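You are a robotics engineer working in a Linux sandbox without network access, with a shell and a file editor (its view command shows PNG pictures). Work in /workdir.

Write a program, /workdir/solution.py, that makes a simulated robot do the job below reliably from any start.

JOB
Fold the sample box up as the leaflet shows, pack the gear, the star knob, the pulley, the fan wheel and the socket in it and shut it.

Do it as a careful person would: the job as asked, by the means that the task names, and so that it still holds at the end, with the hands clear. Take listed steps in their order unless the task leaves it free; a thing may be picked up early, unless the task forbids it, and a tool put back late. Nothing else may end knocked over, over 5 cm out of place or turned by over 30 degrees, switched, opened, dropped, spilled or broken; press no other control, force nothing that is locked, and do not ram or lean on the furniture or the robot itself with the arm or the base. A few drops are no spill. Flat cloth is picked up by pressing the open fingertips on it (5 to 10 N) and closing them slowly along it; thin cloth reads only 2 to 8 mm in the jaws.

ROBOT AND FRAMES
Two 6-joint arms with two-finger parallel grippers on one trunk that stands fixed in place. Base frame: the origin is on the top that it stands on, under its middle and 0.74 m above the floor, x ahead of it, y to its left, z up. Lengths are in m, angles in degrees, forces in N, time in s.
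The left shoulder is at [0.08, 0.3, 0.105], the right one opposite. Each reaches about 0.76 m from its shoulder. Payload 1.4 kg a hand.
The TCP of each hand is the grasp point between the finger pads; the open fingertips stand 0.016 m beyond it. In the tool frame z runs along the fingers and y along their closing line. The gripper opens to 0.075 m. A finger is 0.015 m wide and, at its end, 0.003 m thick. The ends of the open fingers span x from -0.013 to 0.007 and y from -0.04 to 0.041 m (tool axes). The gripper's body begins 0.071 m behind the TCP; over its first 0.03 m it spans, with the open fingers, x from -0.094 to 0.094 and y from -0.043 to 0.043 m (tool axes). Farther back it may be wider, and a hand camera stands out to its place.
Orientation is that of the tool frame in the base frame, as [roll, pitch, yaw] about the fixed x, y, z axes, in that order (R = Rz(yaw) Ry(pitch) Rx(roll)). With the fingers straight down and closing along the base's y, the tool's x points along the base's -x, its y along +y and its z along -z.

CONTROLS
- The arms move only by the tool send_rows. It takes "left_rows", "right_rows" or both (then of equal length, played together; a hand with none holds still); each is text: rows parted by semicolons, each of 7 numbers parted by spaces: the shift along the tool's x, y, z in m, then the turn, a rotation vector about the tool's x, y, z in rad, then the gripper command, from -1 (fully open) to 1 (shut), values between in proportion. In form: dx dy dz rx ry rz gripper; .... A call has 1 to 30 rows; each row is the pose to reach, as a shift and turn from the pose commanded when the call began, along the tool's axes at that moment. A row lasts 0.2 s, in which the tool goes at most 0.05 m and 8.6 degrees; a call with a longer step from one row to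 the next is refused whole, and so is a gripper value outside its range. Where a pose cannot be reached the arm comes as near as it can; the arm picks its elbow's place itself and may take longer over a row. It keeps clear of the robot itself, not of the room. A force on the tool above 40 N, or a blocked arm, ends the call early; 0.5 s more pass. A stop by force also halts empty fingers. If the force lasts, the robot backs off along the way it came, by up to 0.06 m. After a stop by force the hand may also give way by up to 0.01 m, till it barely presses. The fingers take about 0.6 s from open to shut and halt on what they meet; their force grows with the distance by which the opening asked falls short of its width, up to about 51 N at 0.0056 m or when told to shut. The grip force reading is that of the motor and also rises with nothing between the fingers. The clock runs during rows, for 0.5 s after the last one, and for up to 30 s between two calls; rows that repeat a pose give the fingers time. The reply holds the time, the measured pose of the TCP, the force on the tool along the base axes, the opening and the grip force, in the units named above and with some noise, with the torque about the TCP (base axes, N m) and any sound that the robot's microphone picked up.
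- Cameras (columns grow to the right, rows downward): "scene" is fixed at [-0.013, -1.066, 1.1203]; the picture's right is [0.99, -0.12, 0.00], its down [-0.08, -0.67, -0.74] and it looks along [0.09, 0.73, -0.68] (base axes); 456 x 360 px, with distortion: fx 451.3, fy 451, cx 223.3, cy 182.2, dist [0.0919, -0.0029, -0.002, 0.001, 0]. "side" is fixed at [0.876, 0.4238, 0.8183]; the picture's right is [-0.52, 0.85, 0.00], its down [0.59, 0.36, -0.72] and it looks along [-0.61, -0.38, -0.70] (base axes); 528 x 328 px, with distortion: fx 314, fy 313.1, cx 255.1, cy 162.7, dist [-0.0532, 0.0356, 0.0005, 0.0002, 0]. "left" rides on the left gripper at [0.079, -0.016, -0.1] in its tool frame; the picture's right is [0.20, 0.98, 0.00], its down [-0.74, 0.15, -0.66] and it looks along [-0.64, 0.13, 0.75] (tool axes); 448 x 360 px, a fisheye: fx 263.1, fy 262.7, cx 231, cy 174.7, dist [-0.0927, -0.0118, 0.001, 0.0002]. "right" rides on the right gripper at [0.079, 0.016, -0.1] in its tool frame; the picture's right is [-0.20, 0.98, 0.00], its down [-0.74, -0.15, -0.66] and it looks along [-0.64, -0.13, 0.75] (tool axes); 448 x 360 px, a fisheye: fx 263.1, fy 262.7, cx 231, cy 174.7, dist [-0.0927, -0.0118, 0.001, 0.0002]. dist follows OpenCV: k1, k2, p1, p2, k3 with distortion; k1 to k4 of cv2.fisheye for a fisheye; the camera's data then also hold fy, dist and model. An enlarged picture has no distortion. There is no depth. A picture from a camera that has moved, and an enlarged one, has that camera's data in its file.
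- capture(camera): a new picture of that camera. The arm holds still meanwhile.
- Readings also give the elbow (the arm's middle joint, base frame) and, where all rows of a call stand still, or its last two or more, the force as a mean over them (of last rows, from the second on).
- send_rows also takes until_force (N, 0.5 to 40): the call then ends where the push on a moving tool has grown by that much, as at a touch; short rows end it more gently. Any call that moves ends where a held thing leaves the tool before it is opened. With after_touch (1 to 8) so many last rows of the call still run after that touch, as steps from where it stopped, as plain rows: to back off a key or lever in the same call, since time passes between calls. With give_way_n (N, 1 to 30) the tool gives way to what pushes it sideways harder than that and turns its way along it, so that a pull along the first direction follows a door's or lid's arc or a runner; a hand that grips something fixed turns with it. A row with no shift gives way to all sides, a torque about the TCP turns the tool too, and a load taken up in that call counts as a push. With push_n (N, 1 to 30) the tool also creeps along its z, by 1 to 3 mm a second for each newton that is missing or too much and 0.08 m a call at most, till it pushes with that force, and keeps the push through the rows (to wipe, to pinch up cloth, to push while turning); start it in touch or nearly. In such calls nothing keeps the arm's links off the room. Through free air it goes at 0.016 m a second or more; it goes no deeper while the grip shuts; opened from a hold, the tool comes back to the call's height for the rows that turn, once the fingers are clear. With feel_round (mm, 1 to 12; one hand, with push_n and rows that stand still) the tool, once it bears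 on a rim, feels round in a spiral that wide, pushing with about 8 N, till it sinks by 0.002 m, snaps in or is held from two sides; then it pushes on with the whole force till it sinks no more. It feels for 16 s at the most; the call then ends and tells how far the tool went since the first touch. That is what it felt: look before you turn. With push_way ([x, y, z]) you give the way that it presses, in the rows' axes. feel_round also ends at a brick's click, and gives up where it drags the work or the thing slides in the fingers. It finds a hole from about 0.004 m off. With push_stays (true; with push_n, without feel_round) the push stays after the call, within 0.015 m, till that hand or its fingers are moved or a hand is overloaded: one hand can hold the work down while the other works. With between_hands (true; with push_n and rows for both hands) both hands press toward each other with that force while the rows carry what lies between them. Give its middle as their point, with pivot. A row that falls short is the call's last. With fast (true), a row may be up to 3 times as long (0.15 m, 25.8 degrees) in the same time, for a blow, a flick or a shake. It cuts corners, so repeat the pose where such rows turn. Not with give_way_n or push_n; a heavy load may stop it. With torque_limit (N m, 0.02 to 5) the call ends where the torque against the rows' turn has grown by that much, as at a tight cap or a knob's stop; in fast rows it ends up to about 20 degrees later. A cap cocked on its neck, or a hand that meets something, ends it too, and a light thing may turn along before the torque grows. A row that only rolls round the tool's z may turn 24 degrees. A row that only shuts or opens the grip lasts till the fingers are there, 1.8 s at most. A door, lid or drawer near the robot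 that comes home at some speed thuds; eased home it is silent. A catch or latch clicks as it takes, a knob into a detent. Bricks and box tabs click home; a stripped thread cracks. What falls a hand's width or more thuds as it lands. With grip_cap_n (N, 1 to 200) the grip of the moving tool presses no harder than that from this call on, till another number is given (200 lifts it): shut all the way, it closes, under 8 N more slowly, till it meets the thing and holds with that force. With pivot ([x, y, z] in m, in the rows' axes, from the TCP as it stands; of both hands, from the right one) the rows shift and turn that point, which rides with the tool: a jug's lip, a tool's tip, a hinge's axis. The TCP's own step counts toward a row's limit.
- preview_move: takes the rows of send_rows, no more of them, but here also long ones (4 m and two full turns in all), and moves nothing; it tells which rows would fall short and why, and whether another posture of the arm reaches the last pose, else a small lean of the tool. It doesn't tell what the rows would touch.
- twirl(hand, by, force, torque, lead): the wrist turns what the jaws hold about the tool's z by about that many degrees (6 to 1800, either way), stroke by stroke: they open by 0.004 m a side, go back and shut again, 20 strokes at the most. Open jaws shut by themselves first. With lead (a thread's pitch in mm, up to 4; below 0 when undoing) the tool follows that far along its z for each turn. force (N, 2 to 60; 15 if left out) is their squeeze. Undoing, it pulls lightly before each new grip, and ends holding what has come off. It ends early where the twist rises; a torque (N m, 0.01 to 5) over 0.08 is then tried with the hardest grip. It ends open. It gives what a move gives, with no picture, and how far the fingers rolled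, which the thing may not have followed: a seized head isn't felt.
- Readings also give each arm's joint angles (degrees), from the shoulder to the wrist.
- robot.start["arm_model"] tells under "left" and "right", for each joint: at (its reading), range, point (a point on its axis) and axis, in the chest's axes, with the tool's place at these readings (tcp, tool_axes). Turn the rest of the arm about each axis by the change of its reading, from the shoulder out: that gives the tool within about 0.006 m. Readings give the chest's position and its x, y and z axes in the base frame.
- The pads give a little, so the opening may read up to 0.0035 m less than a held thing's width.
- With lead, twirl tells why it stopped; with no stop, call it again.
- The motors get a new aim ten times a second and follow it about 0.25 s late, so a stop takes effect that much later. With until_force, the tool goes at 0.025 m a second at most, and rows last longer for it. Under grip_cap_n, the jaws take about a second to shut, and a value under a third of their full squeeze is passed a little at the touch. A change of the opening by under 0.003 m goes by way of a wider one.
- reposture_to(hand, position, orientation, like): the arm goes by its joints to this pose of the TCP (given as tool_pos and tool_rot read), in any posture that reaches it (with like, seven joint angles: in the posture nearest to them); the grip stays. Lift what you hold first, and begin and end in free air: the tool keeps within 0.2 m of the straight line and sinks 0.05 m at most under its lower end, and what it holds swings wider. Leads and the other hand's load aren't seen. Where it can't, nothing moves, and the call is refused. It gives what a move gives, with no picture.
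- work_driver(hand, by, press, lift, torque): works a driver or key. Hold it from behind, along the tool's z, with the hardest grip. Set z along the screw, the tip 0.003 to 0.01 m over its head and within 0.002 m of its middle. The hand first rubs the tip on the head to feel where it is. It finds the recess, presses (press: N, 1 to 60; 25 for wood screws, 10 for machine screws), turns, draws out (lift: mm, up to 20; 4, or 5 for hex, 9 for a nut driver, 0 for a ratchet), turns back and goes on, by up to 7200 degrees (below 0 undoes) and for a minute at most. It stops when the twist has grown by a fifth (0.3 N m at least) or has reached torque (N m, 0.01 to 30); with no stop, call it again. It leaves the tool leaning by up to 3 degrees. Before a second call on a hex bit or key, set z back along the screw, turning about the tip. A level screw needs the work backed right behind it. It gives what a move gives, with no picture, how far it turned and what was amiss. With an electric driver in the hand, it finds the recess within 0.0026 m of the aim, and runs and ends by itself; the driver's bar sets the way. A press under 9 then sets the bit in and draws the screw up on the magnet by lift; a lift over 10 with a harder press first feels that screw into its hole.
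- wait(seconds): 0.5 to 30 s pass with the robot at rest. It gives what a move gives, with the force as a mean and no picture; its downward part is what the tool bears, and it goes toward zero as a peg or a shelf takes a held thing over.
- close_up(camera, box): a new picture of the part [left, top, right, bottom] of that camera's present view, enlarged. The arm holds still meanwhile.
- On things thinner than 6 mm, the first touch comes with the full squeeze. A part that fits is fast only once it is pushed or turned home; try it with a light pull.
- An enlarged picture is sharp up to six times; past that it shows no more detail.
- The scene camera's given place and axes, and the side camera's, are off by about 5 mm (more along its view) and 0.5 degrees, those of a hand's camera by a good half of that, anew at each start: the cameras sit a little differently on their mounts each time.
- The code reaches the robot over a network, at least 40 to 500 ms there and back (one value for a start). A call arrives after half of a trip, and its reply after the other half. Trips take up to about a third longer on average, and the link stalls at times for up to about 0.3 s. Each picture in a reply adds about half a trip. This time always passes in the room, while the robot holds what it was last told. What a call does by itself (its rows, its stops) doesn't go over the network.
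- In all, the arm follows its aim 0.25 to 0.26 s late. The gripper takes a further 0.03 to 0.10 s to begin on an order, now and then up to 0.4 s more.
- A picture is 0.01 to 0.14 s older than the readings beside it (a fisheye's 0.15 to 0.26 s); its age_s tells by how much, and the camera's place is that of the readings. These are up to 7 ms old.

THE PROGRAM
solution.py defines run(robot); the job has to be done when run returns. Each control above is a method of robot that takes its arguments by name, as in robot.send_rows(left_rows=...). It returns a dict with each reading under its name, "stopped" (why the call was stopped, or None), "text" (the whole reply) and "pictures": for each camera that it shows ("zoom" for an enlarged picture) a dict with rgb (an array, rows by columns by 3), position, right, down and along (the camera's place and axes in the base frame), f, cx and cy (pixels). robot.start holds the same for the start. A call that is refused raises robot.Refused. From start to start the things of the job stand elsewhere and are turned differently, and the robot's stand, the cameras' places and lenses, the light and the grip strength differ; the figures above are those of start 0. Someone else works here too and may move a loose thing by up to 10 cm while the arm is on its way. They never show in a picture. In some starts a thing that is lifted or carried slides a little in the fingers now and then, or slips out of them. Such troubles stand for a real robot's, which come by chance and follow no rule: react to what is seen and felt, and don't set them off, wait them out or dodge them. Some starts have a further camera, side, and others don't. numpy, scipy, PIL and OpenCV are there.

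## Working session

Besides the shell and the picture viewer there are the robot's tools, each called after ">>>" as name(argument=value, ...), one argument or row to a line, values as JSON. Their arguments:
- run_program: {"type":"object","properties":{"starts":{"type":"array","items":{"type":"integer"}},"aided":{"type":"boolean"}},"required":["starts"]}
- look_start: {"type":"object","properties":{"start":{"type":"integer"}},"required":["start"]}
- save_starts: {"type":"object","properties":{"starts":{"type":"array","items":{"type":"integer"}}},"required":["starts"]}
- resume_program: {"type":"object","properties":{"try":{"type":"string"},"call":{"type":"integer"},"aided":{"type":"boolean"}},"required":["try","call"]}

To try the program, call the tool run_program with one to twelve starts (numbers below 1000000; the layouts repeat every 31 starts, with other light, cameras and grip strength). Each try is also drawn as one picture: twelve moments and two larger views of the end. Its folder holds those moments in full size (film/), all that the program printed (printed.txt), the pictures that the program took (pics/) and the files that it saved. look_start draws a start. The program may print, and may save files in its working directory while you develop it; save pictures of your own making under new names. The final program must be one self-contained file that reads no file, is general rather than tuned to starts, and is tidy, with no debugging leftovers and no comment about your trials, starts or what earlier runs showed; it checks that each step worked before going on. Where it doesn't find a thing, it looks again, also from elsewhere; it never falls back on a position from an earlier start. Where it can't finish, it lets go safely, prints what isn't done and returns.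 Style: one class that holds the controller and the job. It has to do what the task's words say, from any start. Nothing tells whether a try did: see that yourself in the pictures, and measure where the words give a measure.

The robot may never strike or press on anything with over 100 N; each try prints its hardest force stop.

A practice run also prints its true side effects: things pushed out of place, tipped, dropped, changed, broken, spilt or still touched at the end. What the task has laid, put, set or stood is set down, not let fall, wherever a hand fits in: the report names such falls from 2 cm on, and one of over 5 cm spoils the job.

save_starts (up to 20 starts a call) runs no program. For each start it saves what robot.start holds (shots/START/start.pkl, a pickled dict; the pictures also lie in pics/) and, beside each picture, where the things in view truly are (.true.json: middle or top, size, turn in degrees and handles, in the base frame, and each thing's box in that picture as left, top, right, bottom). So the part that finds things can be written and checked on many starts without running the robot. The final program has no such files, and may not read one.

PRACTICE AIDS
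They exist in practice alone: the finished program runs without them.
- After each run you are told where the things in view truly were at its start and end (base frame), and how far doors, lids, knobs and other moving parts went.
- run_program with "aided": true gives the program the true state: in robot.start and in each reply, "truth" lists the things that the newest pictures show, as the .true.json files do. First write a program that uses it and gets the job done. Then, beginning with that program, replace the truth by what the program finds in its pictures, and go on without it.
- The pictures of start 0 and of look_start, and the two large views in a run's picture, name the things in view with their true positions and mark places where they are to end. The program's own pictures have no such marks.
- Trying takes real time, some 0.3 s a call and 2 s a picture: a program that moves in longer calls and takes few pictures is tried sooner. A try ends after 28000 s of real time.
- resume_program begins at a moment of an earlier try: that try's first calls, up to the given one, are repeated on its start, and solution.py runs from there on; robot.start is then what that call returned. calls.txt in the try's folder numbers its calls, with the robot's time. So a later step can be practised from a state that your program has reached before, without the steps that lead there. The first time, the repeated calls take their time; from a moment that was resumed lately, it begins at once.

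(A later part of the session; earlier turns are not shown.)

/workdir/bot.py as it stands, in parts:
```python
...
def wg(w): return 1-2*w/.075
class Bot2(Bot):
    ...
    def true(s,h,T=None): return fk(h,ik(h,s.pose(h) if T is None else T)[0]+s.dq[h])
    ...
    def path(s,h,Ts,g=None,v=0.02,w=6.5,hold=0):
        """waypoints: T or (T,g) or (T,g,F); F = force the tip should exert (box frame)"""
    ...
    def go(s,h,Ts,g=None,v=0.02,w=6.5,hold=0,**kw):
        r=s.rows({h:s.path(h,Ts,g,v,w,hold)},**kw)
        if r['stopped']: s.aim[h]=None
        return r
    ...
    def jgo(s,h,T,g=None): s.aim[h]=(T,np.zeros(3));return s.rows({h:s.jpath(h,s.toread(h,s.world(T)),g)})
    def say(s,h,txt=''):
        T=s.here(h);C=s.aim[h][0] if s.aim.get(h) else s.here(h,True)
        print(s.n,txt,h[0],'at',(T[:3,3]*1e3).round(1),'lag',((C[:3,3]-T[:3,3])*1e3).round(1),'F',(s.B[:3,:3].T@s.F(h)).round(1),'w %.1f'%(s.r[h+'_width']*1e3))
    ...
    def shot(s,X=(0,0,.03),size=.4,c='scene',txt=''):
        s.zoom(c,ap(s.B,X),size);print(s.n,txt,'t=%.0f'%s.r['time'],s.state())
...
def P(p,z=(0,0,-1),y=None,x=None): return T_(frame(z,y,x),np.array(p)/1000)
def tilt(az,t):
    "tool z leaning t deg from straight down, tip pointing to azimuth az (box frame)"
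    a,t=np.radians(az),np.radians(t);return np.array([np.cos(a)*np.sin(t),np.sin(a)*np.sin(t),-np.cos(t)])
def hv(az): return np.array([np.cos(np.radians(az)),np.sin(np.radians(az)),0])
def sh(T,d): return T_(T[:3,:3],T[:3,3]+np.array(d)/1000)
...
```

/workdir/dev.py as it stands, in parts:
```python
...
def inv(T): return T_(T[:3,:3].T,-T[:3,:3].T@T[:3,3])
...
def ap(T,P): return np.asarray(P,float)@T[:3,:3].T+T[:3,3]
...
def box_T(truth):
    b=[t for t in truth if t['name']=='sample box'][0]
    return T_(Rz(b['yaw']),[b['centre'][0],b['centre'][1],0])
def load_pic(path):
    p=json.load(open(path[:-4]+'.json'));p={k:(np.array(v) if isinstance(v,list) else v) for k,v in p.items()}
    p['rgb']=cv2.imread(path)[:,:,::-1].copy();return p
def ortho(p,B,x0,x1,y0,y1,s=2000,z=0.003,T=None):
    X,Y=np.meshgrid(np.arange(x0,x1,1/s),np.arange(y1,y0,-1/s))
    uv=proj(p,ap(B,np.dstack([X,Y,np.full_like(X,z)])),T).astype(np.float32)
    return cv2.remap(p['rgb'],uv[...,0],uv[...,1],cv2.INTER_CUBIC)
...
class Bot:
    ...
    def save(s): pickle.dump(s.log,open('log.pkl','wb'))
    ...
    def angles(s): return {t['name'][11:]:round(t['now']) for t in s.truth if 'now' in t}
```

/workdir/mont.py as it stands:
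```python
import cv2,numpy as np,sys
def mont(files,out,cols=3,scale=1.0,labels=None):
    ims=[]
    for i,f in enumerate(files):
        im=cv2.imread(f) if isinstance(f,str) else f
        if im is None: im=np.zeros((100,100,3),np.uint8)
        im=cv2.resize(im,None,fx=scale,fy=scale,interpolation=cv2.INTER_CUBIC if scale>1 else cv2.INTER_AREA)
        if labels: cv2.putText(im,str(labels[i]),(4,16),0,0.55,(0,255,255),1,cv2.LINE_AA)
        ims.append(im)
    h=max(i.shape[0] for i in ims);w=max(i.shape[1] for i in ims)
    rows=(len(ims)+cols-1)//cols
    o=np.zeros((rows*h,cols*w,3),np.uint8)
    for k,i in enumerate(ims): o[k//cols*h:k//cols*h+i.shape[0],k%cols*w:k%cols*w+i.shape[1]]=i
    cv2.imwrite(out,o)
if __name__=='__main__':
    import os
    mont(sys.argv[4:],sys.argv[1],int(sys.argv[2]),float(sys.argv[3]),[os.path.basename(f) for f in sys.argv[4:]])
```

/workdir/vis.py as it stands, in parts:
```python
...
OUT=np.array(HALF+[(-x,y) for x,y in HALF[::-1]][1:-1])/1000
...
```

```bash
cd /workdir; ls start0/pics shots/1 shots/1/pics v | head -80; cat shots/1/pics/*scene*.true.json | head -c 5000
```

```text
shots/1:
pics
start.pkl

shots/1/pics:
000_left.json
000_left.png
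000_left.true.json
000_right.json
000_right.png
000_right.true.json
000_scene.json
000_scene.png
000_scene.true.json
000_side.json
000_side.png
000_side.true.json

start0/pics:
000_left.json
000_left.png
000_right.json
000_right.png
000_scene.json
000_scene.png
000_side.json
000_side.png

v:
a.png
b.png
{"time_s": 0.0, "things": [{"name": "sample box", "centre": [0.224, 0.011, 0.002], "size": [0.173, 0.153, 0.003], "yaw": 70.0, "tilt": 0, "foot_top_z": [0.0, 0.003], "box": [172, 178, 250, 236]}, {"name": "gear", "centre": [0.411, 0.369, 0.017], "size": [0.04, 0.04, 0.018], "yaw": -142.0, "tilt": 0, "foot_top_z": [0.008, 0.026], "box": [307, 292, 327, 313]}, {"name": "sample box inside", "top": [0.223, 0.011, 0.003], "size": [0.146, 0.116], "yaw": 70.0}, {"name": "star knob", "centre": [0.348, 0.32, 0.017], "size": [0.038, 0.038, 0.018], "yaw": -142.0, "tilt": 0, "foot_top_z": [0.008, 0.026], "box": [294, 267, 310, 282]}, {"name": "pulley", "centre": [0.459, 0.308, 0.017], "size": [0.04, 0.04, 0.018], "yaw": -142.0, "tilt": 0, "foot_top_z": [0.008, 0.026], "box": [275, 299, 294, 320]}, {"name": "fan wheel", "centre": [0.396, 0.258, 0.017], "size": [0.04, 0.04, 0.018], "yaw": -142.0, "tilt": 0, "foot_top_z": [0.008, 0.026], "box": [264, 269, 281, 288]}, {"name": "socket", "centre": [0.507, 0.246, 0.017], "size": [0.04, 0.028, 0.018], "yaw": -142.0, "tilt": 0, "foot_top_z": [0.008, 0.026], "box": [243, 305, 260, 329]}, {"name": "sample board", "centre": [0.424, 0.288, 0.004], "size": [0.17, 0.25, 0.008], "yaw": -142.0, "tilt": 0, "foot_top_z": [0.0, 0.008], "box": [220, 259, 348, 346]}, {"name": "sample box left front ear", "centre": [0.283, -0.126, 0.002], "handles": [[0.307, -0.125, 0.002]], "moves": "turns", "axis": [-0.34, -0.94, 0.0], "pivot": [0.256, -0.117, 0.002], "now":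 -0.0, "shut_open": [90.0, 0.0], "box": [151, 196, 172, 213]}, {"name": "sample box right front ear", "centre": [0.357, 0.079, 0.002], "handles": [[0.376, 0.067, 0.002]], "moves": "turns", "axis": [-0.34, -0.94, 0.0], "pivot": [0.33, 0.089, 0.002], "now": -0.0, "shut_open": [90.0, 0.0], "box": [199, 235, 225, 255]}, {"name": "sample box right side", "centre": [0.261, 0.114, 0.002], "moves": "turns", "axis": [0.94, -0.34, 0.0], "pivot": [0.254, 0.092, 0.002], "now": 0.0, "shut_open": [90.0, 0.0], "box": [214, 207, 262, 244]}, {"name": "sample box inner wall", "centre": [0.366, -0.04, 0.002], "handles": [[0.379, -0.045, 0.002]], "moves": "turns", "axis": [-0.34, -0.94, 0.0], "pivot": [0.345, -0.033, 0.002], "now": 0.0, "shut_open": [90.0, 0.0], "box": [147, 212, 199, 255]}, {"name": "sample box wall top", "centre": [0.342, -0.032, 0.002], "moves": "turns", "axis": [-0.34, -0.94, 0.0], "pivot": [0.339, -0.03, 0.002], "now": -0.0, "shut_open": [90.0, 0.0], "box": [159, 212, 200, 246]}, {"name": "sample box right back ear", "centre": [0.169, 0.147, 0.002], "handles": [[0.149, 0.149, 0.002]], "moves": "turns", "axis": [0.34, 0.94, 0.0], "pivot": [0.193, 0.139, 0.002], "now": 0.0, "shut_open": [90.0, 0.0], "box": [250, 198, 270, 214]}, {"name": "sample box front wall", "centre": [0.318, -0.023, 0.002], "moves": "turns", "axis": [-0.34, -0.94, 0.0], "pivot": [0.296, -0.015, 0.002], "now": -0.0, "shut_open": [90.0, 0.0], "box": [159, 203, 213, 246]}, {"name": "sample box left side", "centre": [0.187, -0.092, 0.002], "moves": "turns", "axis": [-0.94, 0.34, 0.0], "pivot": [0.195, -0.07, 0.002], "now": 0.0, "shut_open": [90.0, 0.0], "box": [163, 173, 208, 203]}]}
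```

View /workdir/start0/pics/000_scene.png

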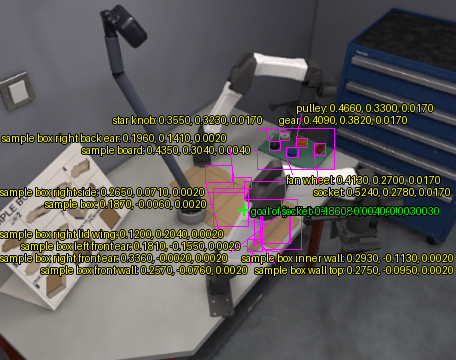

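```bash
cd /workdir; ls runs; ls runs/018_start1 runs/018_start1/pics; ls pics; ls runs/00[1-5]*/pics
```

```text
003_start4
004_start30
005_start1
006_start1
007_start1
008_start1
009_start1
010_start1
011_start1
012_start1
013_start1
014_start1
015_start1
016_start1
017_start1
018_start1
runs/018_start1:
calls.txt
film
film.png
log.pkl
pics
printed.txt
solution.py

runs/018_start1/pics:
053_zoom.json
053_zoom.png
054_zoom.json
054_zoom.png
059_zoom.json
059_zoom.png
063_zoom.json
063_zoom.png
066_zoom.json
066_zoom.png
068_zoom.json
068_zoom.png
071_zoom.json
071_zoom.png
073_zoom.json
073_zoom.png
077_zoom.json
077_zoom.png
079_zoom.json
079_zoom.png
081_zoom.json
081_zoom.png
084_zoom.json
084_zoom.png
086_zoom.json
086_zoom.png
088_zoom.json
088_zoom.png
091_zoom.json
091_zoom.png
098_zoom.json
098_zoom.png
101_zoom.json
101_zoom.png
105_zoom.json
105_zoom.png
108_zoom.json
108_zoom.png
runs/003_start4/pics:
000_left.json
000_left.png
000_right.json
000_right.png
000_scene.json
000_scene.png
000_side.json
000_side.png
001_zoom.json
001_zoom.png
002_zoom.json
002_zoom.png
003_zoom.json
003_zoom.png
004_zoom.json
004_zoom.png
005_zoom.json
005_zoom.png
006_zoom.json
006_zoom.png

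runs/004_start30/pics:
000_left.json
000_left.png
000_right.json
000_right.png
000_scene.json
000_scene.png
000_side.json
000_side.png
001_zoom.json
001_zoom.png
002_zoom.json
002_zoom.png
003_zoom.json
003_zoom.png
007_left.json
007_left.png

runs/005_start1/pics:
000_left.json
000_left.png
000_right.json
000_right.png
000_scene.json
000_scene.png
000_side.json
000_side.png
```

```bash
cd /workdir; python3 mont.py v/a.png 3 1.2 runs/003_start4/pics/00[1-6]_zoom.png
```

```text
(no output)
```

View /workdir/v/a.png

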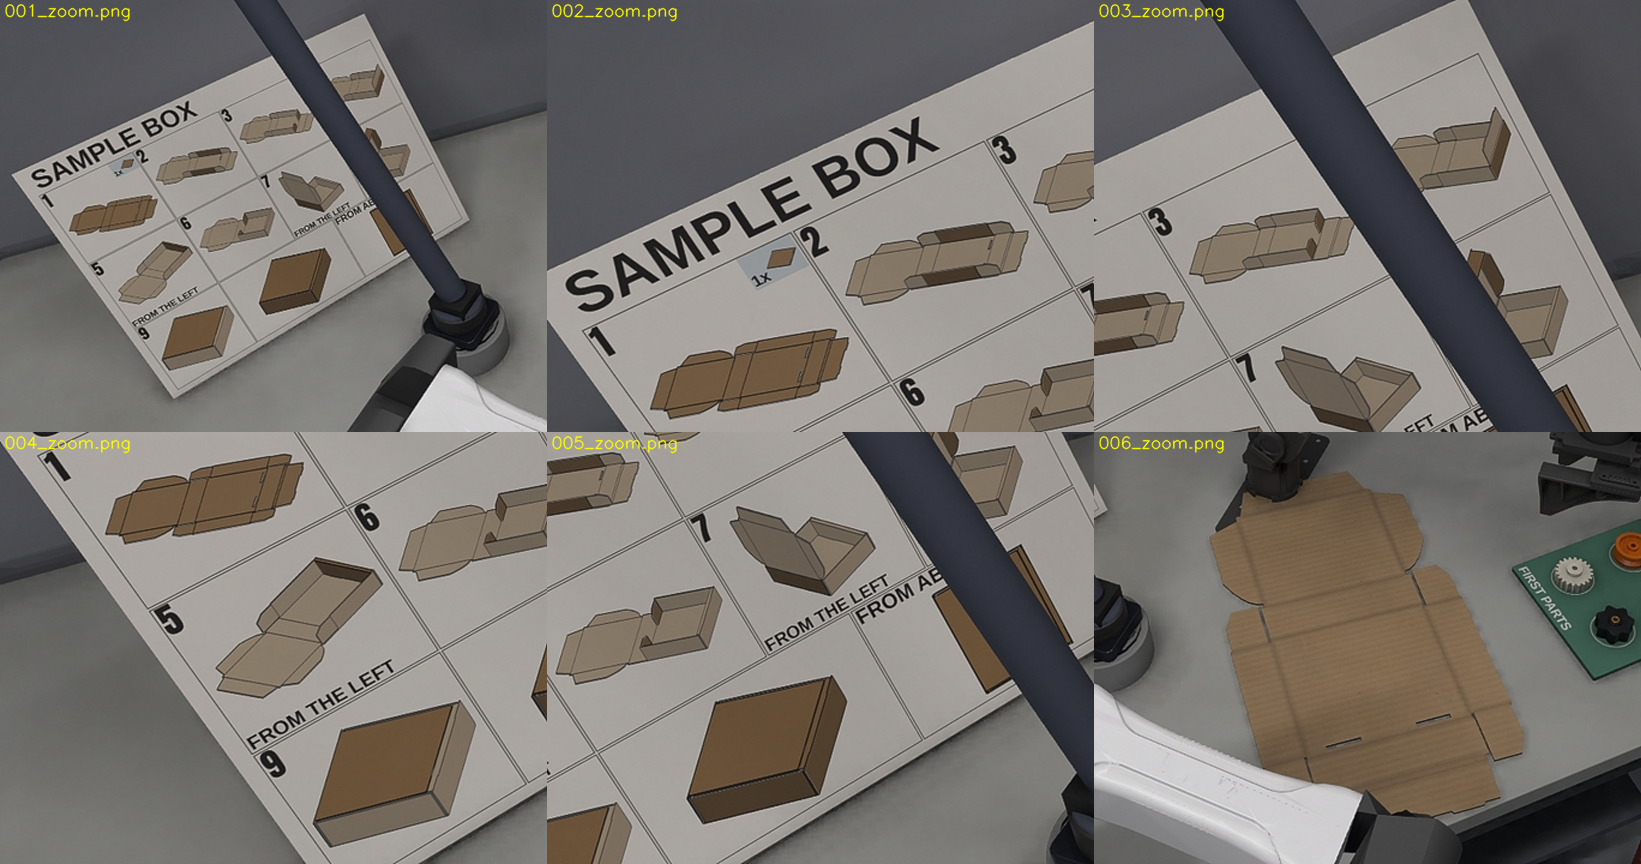

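```bash
cd /workdir; cat > t6.py <<'E'
from dev import *
from vis import OUT
ims=[]
import sys
S=[int(a) for a in sys.argv[1:]]
for s in S:
    p=load_pic(f'shots/{s}/pics/000_scene.png');tr=json.load(open(f'shots/{s}/pics/000_scene.true.json'))['things']
    im=ortho(p,np.eye(4),-.25,.75,-.5,.6,s=380,z=0)[:,:,::-1].copy()
    px=lambda X:np.int32(np.c_[(X[:,0]+.25)*380,(.6-X[:,1])*380])
    try:
        B=box_T(tr);cv2.polylines(im,[px(ap(B,np.c_[OUT,OUT[:,0]*0]))],True,(255,255,0),1)
    except Exception as e: print(s,e)
    for y in(.3,-.3): cv2.circle(im,tuple(px(np.array([[.06,y]]))[0]),5,(0,0,255),-1)
    cv2.putText(im,str(s),(5,20),0,.7,(0,255,255),2);ims.append(im)
while len(ims)%4: ims.append(ims[0]*0)
cv2.imwrite('v/a.png',np.vstack([np.hstack(ims[i:i+4]) for i in range(0,len(ims),4)]))
E
python3 t6.py 0 1 2 3 4 5 6 7 8 9 23 30
python3 - <<'E'
import sys;sys.path.insert(0,'/workdir')
from dev import *
import glob
for s in range(31):
    tr=sum([json.load(open(f))['things'] for f in glob.glob(f'/workdir/shots/{s}/pics/*.true.json')],[])
    B=box_T(tr);bd=[t for t in tr if t['name']=='sample board'][0];b=[t for t in tr if t['name']=='sample box'][0]
    f=lambda p:(ap(inv(B),p)[:2]*1e3).round()
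    print(s,b['centre'][:2],b['yaw'],'L',f([.06,.3,0]),'R',f([.06,-.3,0]),'post',f([0,0,0]),'board',f(bd['centre']),round((bd['yaw']-b['yaw'])%360), len(glob.glob(f'/workdir/shots/{s}/pics/*side.png')))
E
```

```text
0 [0.187, -0.006] 45.0 L [127. 306.] R [-298. -118.] post [-128.  136.] board [395.  44.] 183 1
1 [0.224, 0.011] 70.0 L [215. 253.] R [-348.   48.] post [-87. 207.] board [329. -93.] 148 1
2 [0.229, 0.063] 39.0 L [ 18. 291.] R [-360. -176.] post [-218.   95.] board [312. -29.] 6 1
3 [0.214, 0.042] 62.0 L [156. 257.] R [-374.  -25.] post [-138.  169.] board [ 364. -196.] 76 1
4 [0.271, 0.073] 38.0 L [-27. 309.] R [-396. -164.] post [-258.  109.] board [335.  30.] 279 1
5 [0.263, 0.068] 36.0 L [-28. 307.] R [-381. -178.] post [-253.  100.] board [303.  79.] 348 1
6 [0.257, 0.06] 75.0 L [181. 252.] R [-399.   97.] post [-124.  233.] board [ 270. -208.] 142 1
7 [0.188, 0.028] 40.0 L [ 77. 291.] R [-309. -169.] post [-162.   99.] board [331. -41.] 180 1
8 [0.253, 0.089] 38.0 L [-22. 285.] R [-392. -188.] post [-254.   86.] board [315.  74.] 177 1
9 [0.22, 0.027] 44.0 L [ 75. 308.] R [-342. -124.] post [-177.  133.] board [330.  55.] 4 1
10 [0.25, 0.068] 23.0 L [-84. 288.] R [-319. -265.] post [-257.   35.] board [263. 241.] 208 1
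11 [0.218, 0.056] 37.0 L [ 21. 290.] R [-340. -189.] post [-208.   86.] board [379. 114.] 342 1
12 [0.217, 0.013] 49.0 L [114. 307.] R [-339.  -87.] post [-152.  155.] board [335.  91.] 175 1
13 [0.231, 0.062] 43.0 L [ 37. 291.] R [-372. -148.] post [-211.  112.] board [378. -24.] 200 1
14 [0.248, 0.082] 43.0 L [ 11. 288.] R [-398. -151.] post [-237.  109.] board [317. 104.] 1 1
15 [0.225, 0.061] 37.0 L [ 12. 290.] R [-349. -189.] post [-216.   87.] board [364.   1.] 24 1
16 [0.225, 0.017] 64.0 L [182. 272.] R [-357.    9.] post [-114.  195.] board [ 281. -148.] 73 1
17 [0.254, 0.078] 36.0 L [-26. 294.] R [-379. -192.] post [-251.   86.] board [295.  57.] 24 1
18 [0.227, 0.026] 13.0 L [-101.  305.] R [-236. -280.] post [-227.   26.] board [322. 255.] 238 1
19 [0.284, 0.092] 53.0 L [ 31. 304.] R [-448.  -57.] post [-244.  171.] board [309.  82.] 166 1
20 [0.233, 0.062] 57.0 L [105. 275.] R [-398.  -52.] post [-179.  162.] board [ 363. -106.] 156 1
21 [0.252, 0.058] 45.0 L [ 35. 307.] R [-389. -117.] post [-219.  137.] board [310. -21.] 0 1Traceback (most recent call last):
  File "<stdin>", line 6, in <module>
IndexError: list index out of range
```

View /workdir/v/a.png

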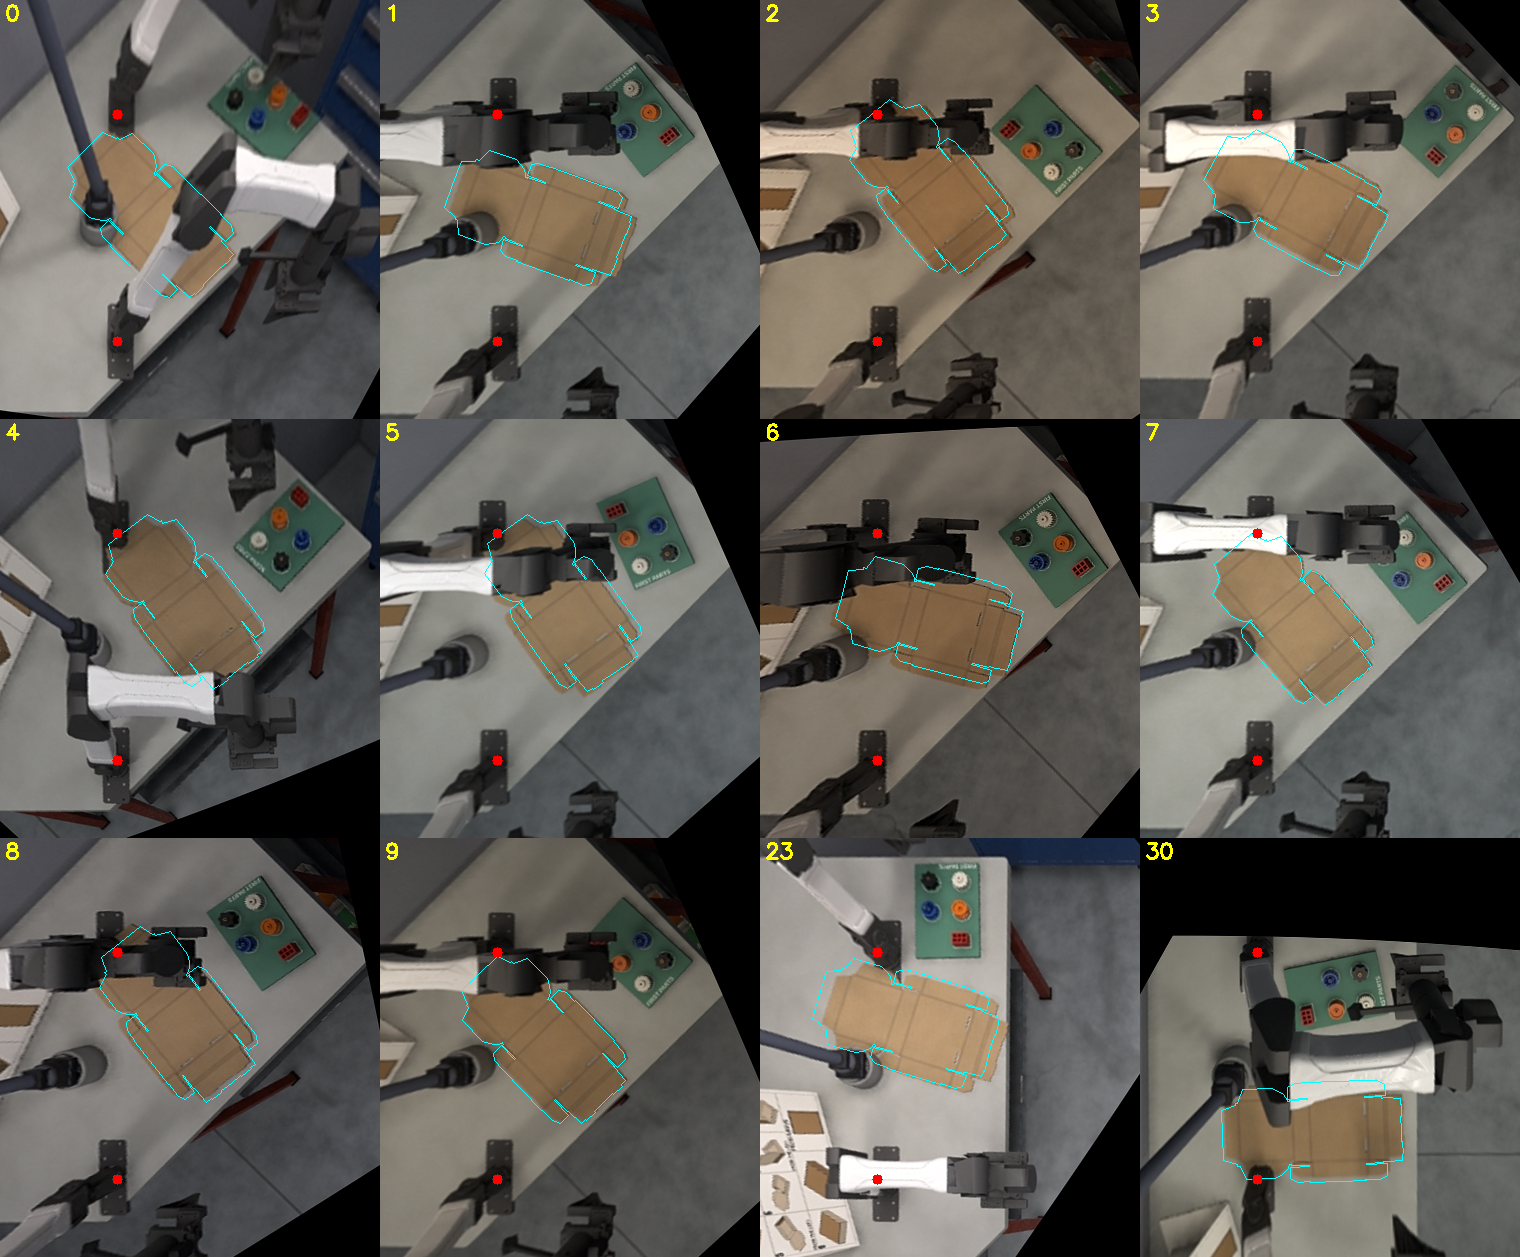

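```bash
cd /workdir
cat runs/013_start1/solution.py; cat runs/013_start1/printed.txt | head -60
```

```text
import sys;sys.path.insert(0,'/workdir')
from bot import *
def run(robot):
    b=Bot2(robot,'007_start1',23)
    try:
        L,R='left','right'
        w=75;ax=-62   # inner finger pad x
        G=P((ax-w/2,0,2),tilt(0,2),x=hv(-90))
        b.jgo(R,sh(G,(0,0,60)),wg(w/1000));b.go(R,sh(G,(0,0,8)),hold=1)
        F=(0,0,-20)
        b.go(R,[G,(G,None,F)],v=.005,hold=1);b.say(R,'press')
        b.go(R,(G,1,F),hold=4,g=1,grip_cap_n=14);b.say(R,'sq');print(b.r['right_grasp_force'])
        for a in (4,8,14,20,26,32):
            b.go(R,(about(G,(ax-3,0,3),(0,1,0),a),1,F),hold=0,w=3);b.say(R,'a%d'%a);print(b.r['right_grasp_force'])
            if a in(8,20,32): b.shot((-.11,0,0.02),.2)
            if b.r['right_width']<.04: break
        b.cap(R)
        b.go(R,(b.aim[R][0],-1,F),g=-1,hold=3);b.shot((-.11,0,0.02),.2)
    finally: b.save()
26 press r at [-102.7    2.    -1.2] lag [ 3.2 -2.   3.2] F [-4.   1.7 19.5] w 74.2
27 sq r at [-101.     2.3   -1. ] lag [ 1.5 -2.3  3. ] F [-0.4  0.9 16.8] w 67.8
10.2
28 a4 r at [-100.8    1.9    1.5] lag [ 1.3 -1.9  2.9] F [-4.1  4.3 16.8] w 67.6
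8.3
29 a8 r at [-99.7   2.1   4.3] lag [ 0.4 -2.1  2.5] F [-3.   2.9 18.8] w 67.2
13.1
30  t=58 box [-1.  2.  2.] yaw 70 tilt 0 bw=0 fw=0 iw=0 lbe=0 lfe=0 llw=0 ls=13 wt=0
31 a14 r at [-98.4   2.    7.9] lag [-0.3 -2.   2.4] F [-3.6  2.  17.3] w 66.4
9.0
32 a20 r at [-96.6   2.2  11.1] lag [-1.1 -2.2  2.7] F [-2.6  1.4 18.3] w 64.9
9.5
33  t=62 box [-1.  2.  2.] yaw 70 tilt 0 bw=0 fw=0 iw=0 lbe=0 lfe=0 llw=0 ls=31 wt=0
34 a26 r at [-93.6   2.3  13.2] lag [-2.8 -2.3  4. ] F [ 1.5 -0.9 14.7] w 56.1
0.1
35 a32 r at [-86.9   2.7  11.8] lag [-7.9 -2.7  8.6] F [-4.8 -0.6  4.2] w 37.2
0.1
36  t=64 box [-3.  1.  2.] yaw 70 tilt 0 bw=0 fw=0 iw=0 lbe=0 lfe=0 ls=14 rs=0 wt=0
39  t=67 box [-4.  2.  2.] yaw 70 tilt 0 bw=0 fw=0 iw=0 lbe=0 lfe=0 llw=0 ls=14 wt=0
```

```bash
cd /workdir; cat > solution.py <<'E'
import sys;sys.path.insert(0,'/workdir')
from bot import *
def run(robot):
    b=Bot2(robot,'007_start1',23)
    try:
        h='left';s=-1;ax=62
        def G(a,w):
            a_=np.radians(a);u=np.array([s*np.cos(a_),0,np.sin(a_)]);z=np.array([s*np.sin(a_),0,-np.cos(a_)])
            return P(np.array([s*ax,10,3])+u*w/2,z,x=hv(90))
        W=lambda:b.r[h+'_width']*1e3
        F=(0,0,-18)
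        b.jgo(h,sh(G(-2,75),(0,0,60)),-1);b.go(h,sh(G(-2,75),(0,0,8)),hold=1)
        b.go(h,[G(-2,75),(G(-2,75),None,F)],v=.005,hold=1);b.say(h,'press')
        def sq(a,w): b.go(h,(G(a,w),1,F),hold=4,g=1,grip_cap_n=14);b.say(h,'sq');print(b.r[h+'_grasp_force'])
        def roll(a):
            b.go(h,(G(a,W()-1),1,F),w=3);b.say(h,'a%d'%a);print(b.r[h+'_grasp_force'])
        def look(t): b.shot((s*.09,0,0.02),.2,txt=t)
        def rel(a):
            w=min(75,W()+14);b.go(h,(G(a,w),wg(w/1e3),F),hold=2);look('free')
            b.go(h,(G(0,w),wg(w/1e3),F),hold=1);b.say(h,'back');return w
        sq(-2,69)
        for a in(8,16): roll(a)
        look('held');w=rel(16);sq(0,68)
        for a in(8,16,24): roll(a)
        look('held');w=rel(24);sq(0,W()-10);look('sq')
        for a in(8,16):
            roll(a);look('held')
            if W()<45: break
    finally: b.save()
E
```

```text
(no output)
```

>>> resume_program(
  try="007_start1",
  call=23,
  aided=true,
)

```text
start 1: the program ran to its end; ended at 72 s after 24 calls; force stops 0; side effects: sample box is still touched; sample box left side is still touched; picture: runs/019_start1/film.png
truly, at the start (base frame, m): sample box middle [0.224, 0.011, 0.002], turned 70.0 degrees; gear middle [0.411, 0.369, 0.017], turned -142.0 degrees; sample box inside top [0.223, 0.011, 0.003], turned 70.0 degrees; star knob middle [0.348, 0.32, 0.017], turned -142.0 degrees; pulley middle [0.459, 0.308, 0.017], turned -142.0 degrees; fan wheel middle [0.396, 0.258, 0.017], turned -142.0 degrees; socket middle [0.507, 0.246, 0.017], turned -142.0 degrees; sample board middle [0.424, 0.288, 0.004], turned -142.0 degrees; sample box left front ear middle [0.283, -0.126, 0.002], turned to -0.0 degrees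 (shut 90.0, open 0.0); sample box right front ear middle [0.357, 0.079, 0.002], turned to -0.0 degrees (shut 90.0, open 0.0); sample box right side middle [0.261, 0.114, 0.002], turned to 0.0 degrees (shut 90.0, open 0.0); sample box inner wall middle [0.366, -0.04, 0.002], turned to 0.0 degrees (shut 90.0, open 0.0); sample box wall top middle [0.342, -0.032, 0.002], turned to -0.0 degrees (shut 90.0, open 0.0); sample box right back ear middle [0.169, 0.147, 0.002], turned to 0.0 degrees (shut 90.0, open 0.0); sample box front wall middle [0.318, -0.023, 0.002], turned to -0.0 degrees (shut 90.0, open 0.0); sample box left side middle [0.187, -0.092, 0.002], turned to 0.0 degrees (shut 90.0, open 0.0)
truly, at the end (base frame, m): sample box middle [0.226, 0.018, 0.002], turned 71.0 degrees; gear middle [0.411, 0.369, 0.017], turned -142.0 degrees; sample box inside top [0.225, 0.018, 0.003], turned 71.0 degrees; star knob middle [0.348, 0.32, 0.017], turned -142.0 degrees; pulley middle [0.459, 0.308, 0.017], turned -142.0 degrees; fan wheel middle [0.396, 0.258, 0.017], turned -142.0 degrees; socket middle [0.507, 0.246, 0.017], turned -142.0 degrees; sample box left side middle [0.192, -0.081, 0.015], turned to 37.9 degrees (shut 90.0, open 0.0); sample box left back ear middle [0.099, -0.048, 0.015], turned to 0.1 degrees (shut 90.0, open 0.0); sample box left front ear middle [0.288, -0.115, 0.015], turned to -0.0 degrees (shut 90.0, open 0.0); sample box back wall middle [0.133, 0.051, 0.002], turned to 0.2 degrees (shut 90.0, open 0.0); sample box front wall middle [0.32, -0.015, 0.002], turned to 0.3 degrees (shut 90.0, open 0.0); sample box wall top middle [0.344, -0.024, 0.002], turned to -0.0 degrees (shut 90.0, open 0.0); sample box left lid wing middle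 [0.008, -0.01, 0.002], turned to 0.0 degrees (shut 90.0, open 0.0); sample box inner wall middle [0.368, -0.033, 0.002], turned to -0.0 degrees (shut 90.0, open 0.0); sample box right side middle [0.263, 0.121, 0.002], turned to 0.0 degrees (shut 90.0, open 0.0)
truly, parts that move: sample box left front ear turns from 90 (shut) to 0 (open) degrees: -0 at the start, -0 to -0 on the way, -0 at the end; sample box right front ear turns from 90 (shut) to 0 (open) degrees: -0 at the start, -0 to -0 on the way, -0 at the end; sample box right side turns from 90 (shut) to 0 (open) degrees: 0 at the start, 0 to 0 on the way, 0 at the end; sample box inner wall turns from 90 (shut) to 0 (open) degrees: 0 at the start, 0 to 0 on the way, -0 at the end; sample box wall top turns from 90 (shut) to 0 (open) degrees: -0 at the start, -0 to -0 on the way, -0 at the end; sample box right back ear turns from 90 (shut) to 0 (open) degrees: 0 at the start, 0 to 0 on the way, 0 at the end; sample box front wall turns from 90 (shut) to 0 (open) degrees: -0 at the start, -0 to 0.3 on the way, 0.3 at the end; sample box left side turns from 90 (shut) to 0 (open) degrees: 0 at the start, 0 to 40.9 on the way, 37.9 at the end
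26 press l at [-99.5  11.2  -0.2] lag [ 0.1 -1.2  1.9] F [ 3.6  1.  19.7] w 74.1
27 sq l at [-97.7  10.4  -0.3] lag [ 1.2 -0.4  2.1] F [-1.7 -0.9 21.4] w 67.8
13.1
28 a8 l at [-95.4  10.4   4.9] lag [ 0.3 -0.4  2.7] F [-4.3 -2.3 22. ] w 66.8
8.9
29 a16 l at [-93.8  10.2   9.8] lag [ 0.2 -0.2  2.2] F [-3.9 -1.4 21.3] w 65.4
9.8
30 held t=52 box [-3.  1.  2.] yaw 70 tilt 0 bw=0 fw=0 iw=0 lbe=0 lfe=0 llw=0 ls=28 rs=0 wt=0
32 free t=54 box [-3.  1.  2.] yaw 70 tilt 0 bw=0 fw=0 iw=0 lbe=0 lfe=0 llw=0 ls=8 rs=0 wt=0
33 back l at [-100.8    9.7    1.2] lag [1.3 0.3 1.8] F [-1.5 -0.8 21.1] w 74.7
34 sq l at [-96.6   9.9   0.7] lag [0.6 0.1 2.3] F [-4.1 -1.4 21.4] w 67.1
12.5
35 a8 l at [-95.2  10.3   5.2] lag [ 0.5 -0.3  2.4] F [-3.7 -1.5 20.9] w 66.2
15.1
36 a16 l at [-94.   10.1  10. ] lag [ 0.7 -0.1  2. ] F [-0.1  0.3 21.2] w 63.8
11.0
37 a24 l at [-93.    9.8  13.2] lag [2.4 0.2 2.5] F [-0.8 -1.1 19.3] w 54.1
6.0
38 held t=63 box [2. 2. 2.] yaw 70 tilt 0 bw=0 fw=0 iw=0 lbe=0 lfe=0 llw=0 ls=39 rs=0 wt=0
40 free t=64 box [6. 2. 2.] yaw 71 tilt 0 bw=0 fw=0 iw=0 lbe=0 lfe=0 llw=0 ls=18 l=0 wt=0
41 back l at [-105.     9.     1.6] lag [9.  1.  1.4] F [-3.   0.6 21.2] w 67.4
42 sq l at [-96.2   8.7   1. ] lag [5.5 1.3 2. ] F [-3.1 -1.  21.4] w 47.7
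15.5
43 sq t=68 box [6. 2. 2.] yaw 71 tilt 0 bw=0 fw=0 iw=0 lbe=0 lfe=0 llw=0 ls=18 l=0 wt=0
44 a8 l at [-94.6   9.3   5.1] lag [9.5 0.7 1.1] F [-5.4 -1.6 20.4] w 47.0
11.7
45 held t=70 box [6. 2. 2.] yaw 71 tilt 0 bw=0 fw=0 iw=0 lbe=0 lfe=0 llw=0 ls=29 l=0 wt=0
46 a16 l at [-93.8   9.5   8.1] lag [9.7 0.5 1.2] F [-3.2 -0.6 19.2] w 44.8
9.2
47 held t=72 box [6. 2. 2.] yaw 71 tilt 0 bw=0 fw=0 iw=0 lbe=0 lfe=0 llw=0 ls=38 rs=0 wt=0
```

```bash
cd /workdir; python3 mont.py v/a.png 4 0.9 runs/019_start1/pics/0[3-4]*_zoom.png
```

```text
(no output)
```

View /workdir/v/a.png

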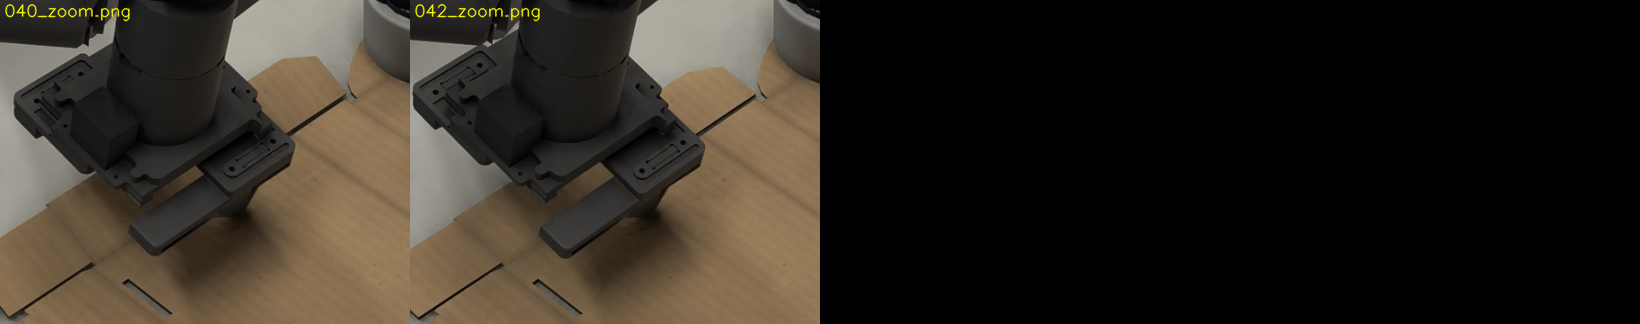

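```bash
cd /workdir; cat runs/018_start1/printed.txt | head -30; cat runs/017_start1/printed.txt | head -20; ls runs/019_start1/pics
```

```text
40  t=67 box [-6.  2.  2.] yaw 69 tilt 0 bw=0 fw=0 iw=0 lbe=0 lfe=0 llw=0 ls=13 wt=0
44  t=74 box [5. 2. 2.] yaw 70 tilt 0 bw=0 fw=0 lbe=0 lfe=0 ls=13 rbe=0 rfe=0 rs=0 wt=0
46  r at [-144.8    0.     3. ] lag [ 1.2 -0.  -0.1] F [0.5 1.2 0.8] w 0.0
47  r at [-131.8    0.7    3.3] lag [ 1.9 -0.7  0.8] F [-0.9 -0.1 -0.6] w 0.0
48  t=79 box [0. 2. 2.] yaw 70 tilt 0 bw=0 fw=0 lbe=0 lfe=0 ls=13 rbe=0 rfe=0 rs=0 wt=0
49  r at [-111.     0.7   33.2] lag [-0.1 -0.7  0.6] F [-1.8  0.1 -0.9] w 0.0
50 held t=82 box [0. 2. 2.] yaw 70 tilt 0 bw=0 fw=0 lbe=0 lfe=0 ls=15 rbe=0 rfe=0 rs=0 wt=0
52 free t=84 box [0. 2. 2.] yaw 70 tilt 0 bw=0 fw=0 lbe=0 lfe=0 ls=11 rbe=0 rfe=0 rs=0 wt=0
53  r at [-90.6  -0.3  40.6] lag [0.7 0.3 0.3] F [-2.2  0.2 -0.4] w 0.0
54 held t=87 box [0. 2. 2.] yaw 70 tilt 0 bw=0 fw=0 lbe=0 lfe=0 ls=11 rbe=0 rfe=0 rs=0 wt=0
56 free t=89 box [0. 2. 2.] yaw 70 tilt 0 bw=0 fw=0 lbe=0 lfe=0 ls=11 rbe=0 rfe=0 rs=0 wt=0
58  r at [-89.8   0.4  40.6] lag [-0.1 -0.4  0.3] F [-1.5 -0.2 -0.3] w 0.0
59 held t=102 box [-1.  2.  2.] yaw 70 tilt 0 bw=0 fw=0 lbe=0 lfe=0 ls=11 rbe=0 rfe=0 rs=0 wt=0
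61 free t=104 box [-1.  2.  2.] yaw 70 tilt 0 bw=0 fw=0 lbe=0 lfe=0 ls=11 rbe=0 rfe=0 rs=0 wt=0
62  r at [-76.1   0.3  38.9] lag [ 1.  -0.3  0.1] F [-2.3 -0.3 -0.6] w 0.0
63 held t=107 box [-1.  2.  2.] yaw 70 tilt 0 bw=0 fw=0 lbe=0 lfe=0 ls=11 rbe=0 rfe=0 rs=0 wt=0
65 free t=109 box [-1.  2.  2.] yaw 70 tilt 0 bw=0 fw=0 lbe=0 lfe=0 ls=11 rbe=0 rfe=0 rs=0 wt=0
66  r at [-65.2  -0.2  34.4] lag [ 0.9  0.2 -0.6] F [-4.9 -0.6 -0.6] w 0.0
67 held t=112 box [-1.  2.  2.] yaw 70 tilt 0 bw=0 fw=0 lbe=0 lfe=0 ls=11 rbe=0 rfe=0 rs=0 wt=0
69 free t=114 box [-1.  2.  2.] yaw 70 tilt 0 bw=0 fw=0 lbe=0 lfe=0 ls=11 rbe=0 rfe=0 rs=0 wt=0
71 later t=135 box [-1.  2.  2.] yaw 70 tilt 0 bw=0 fw=0 lbe=0 lfe=0 ls=11 rbe=0 rfe=0 rs=0 wt=0
x [ 15.2903   8.5779  84.4151  50.5015  68.9128 -25.9258] 0.6544717677880663
x [ 15.2903   8.5779  84.4151  50.5015  68.9128 -25.9258] 0.6544717677880663
y [ 6.2955  8.6608 90.4599 47.6144 63.7592 56.0201] 0.7048623834392602
y [  18.9239   -3.6617  104.0771   42.0235   71.1017 -112.8393] 0.09007111980366989
40  t=67 box [-6.  2.  2.] yaw 69 tilt 0 bw=0 fw=0 iw=0 lbe=0 lfe=0 llw=0 ls=13 wt=0
44  t=74 box [5. 2. 2.] yaw 70 tilt 0 bw=0 fw=0 lbe=0 lfe=0 ls=13 rbe=0 rfe=0 rs=0 wt=0
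46  r at [-140.4    0.9    4.4] lag [ 0.9 -0.9 -0.4] F [0.  1.2 1.3] w 0.0
47  r at [-131.2    0.9   -2.7] lag [11.7 -0.9  6.7] F [-12.5   2.3   9.8] w 0.0
48  t=79 box [0. 2. 2.] yaw 70 tilt 0 bw=0 fw=0 lbe=0 lfe=0 ls=10 rbe=0 rfe=0 rs=0 wt=0
49  r at [-123.9    1.5   16.6] lag [17.5 -1.5 11.5] F [-6.6 -0.  -2.4] w 0.0
50 held t=82 box [0. 2. 2.] yaw 70 tilt 0 bw=0 fw=0 lbe=0 lfe=0 ls=32 rbe=0 rfe=0 rs=0 wt=0
52 free t=84 box [0. 2. 2.] yaw 70 tilt 0 bw=0 fw=0 lbe=0 lfe=0 ls=14 rbe=0 rfe=0 rs=0 wt=0
53  r at [-124.7    1.4   15.2] lag [34.2 -1.4 19.3] F [-10.8   1.4   1.8] w 0.0
54 held t=87 box [0. 2. 2.] yaw 70 tilt 0 bw=0 fw=0 lbe=0 lfe=0 ls=30 rbe=0 rfe=0 rs=0 wt=0
56 free t=89 box [0. 2. 2.] yaw 70 tilt 0 bw=0 fw=0 lbe=0 lfe=0 ls=29 rbe=0 rfe=0 rs=0 wt=0
58  r at [-124.9    2.3   15.1] lag [34.4 -2.3 19.4] F [-8.8  0.6  0.8] w 0.0
59 held t=103 box [0. 2. 2.] yaw 70 tilt 0 bw=0 fw=0 lbe=0 lfe=0 ls=29 rbe=0 rfe=0 rs=0 wt=0
61 free t=105 box [0. 2. 2.] yaw 70 tilt 0 bw=0 fw=0 lbe=0 lfe=0 ls=29 rbe=0 rfe=0 rs=0 wt=0
62  r at [-126.9    1.9    8.6] lag [47.9 -1.9 25.2] F [-13.2   2.6   0.3] w 0.0
63 held t=107 box [0. 1. 2.] yaw 70 tilt 0 bw=0 fw=0 lbe=0 lfe=0 ls=19 rbe=0 rfe=0 rs=0 wt=0
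65 free t=109 box [0. 1. 2.] yaw 70 tilt 0 bw=0 fw=0 lbe=0 lfe=0 ls=34 rbe=0 rfe=0 rs=0 wt=0
66  r at [-128.2    1.9   -0. ] lag [59.8 -1.9 29.4] F [-18.4   3.3   4.2] w 0.0
67 held t=112 box [1. 1. 2.] yaw 70 tilt 0 bw=0 fw=0 lbe=0 lfe=0 ls=8 rbe=0 rfe=0 rs=0 wt=0
69 free t=114 box [1. 1. 2.] yaw 70 tilt 0 bw=0 fw=0 lbe=0 lfe=0 ls=30 rbe=0 rfe=0 rs=0 wt=0
040_zoom.json
040_zoom.png
042_zoom.json
042_zoom.png
050_zoom.json
050_zoom.png
052_zoom.json
052_zoom.png
056_zoom.json
056_zoom.png
058_zoom.json
058_zoom.png
060_zoom.json
060_zoom.png
```

```bash
cd /workdir; cat > solution.py <<'E'
import sys;sys.path.insert(0,'/workdir')
from bot import *
def run(robot):
    b=Bot2(robot,'007_start1',23)
    try:
        L,R='left','right'
        H=P((45,10,3),tilt(180,8),x=hv(90))
        b.jgo(L,sh(H,(0,0,70)),1);b.go(L,sh(H,(0,0,5)),hold=1);b.go(L,[H,(H,None,(0,0,-25))],hold=1);b.say(L)
        def look(t=''): b.shot((-.09,0,0.02),.22,txt=t)
        look()
        u=np.array([-1.,0,0]);Z=np.array([0,0,1.]);hp=np.array([-86.5,0,1.5])
        def at(a,ov=0,gap=0,lean=8):
            a=np.radians(a);E=hp+45.5*(np.cos(a)*u+np.sin(a)*Z)+1.5*(np.sin(a)*u-np.cos(a)*Z)
            return P(E-ov*Z+(2+gap+.15*ov+ov*np.tan(np.radians(-lean)))*u,tilt(0,lean),x=hv(-90))
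        b.jgo(R,sh(at(0,0,4),(0,0,50)),1);b.go(R,sh(at(0,0,4),(0,0,6)),hold=1)
        b.go(R,[at(0,0,4),(at(0,0,4),None,(0,0,-5))],v=.003,hold=1);b.say(R,'land')
        b.go(R,(at(0),None,(10,0,-4)),hold=1);b.say(R,'push');b.say(L)
        for a in(6,15,25,35):
            b.go(R,(at(a),None,(10,0,0)),v=.003);b.say(R,'a%d'%a)
            if a in(15,35): look()
        b.go(R,at(35,0,15),v=.005,hold=1);look('free')
        a0=b.angles().get('left side',0)
        if a0<8: return
        b.go(R,[at(a0,8,8),at(a0,8,0)],v=.005)
        for a,h in((a0,5),(30,6),(45,6),(60,5),(75,4),(90,3),(100,3),(110,3)):
            b.go(R,(at(a,8 if a<70 else 10),None,(h,0,0)),v=.004);b.say(R,'a%d'%a)
            if a>=45: look()
        b.go(R,at(70,10,10),hold=1);look('free')
    finally: b.save()
E
```

```text
(no output)
```

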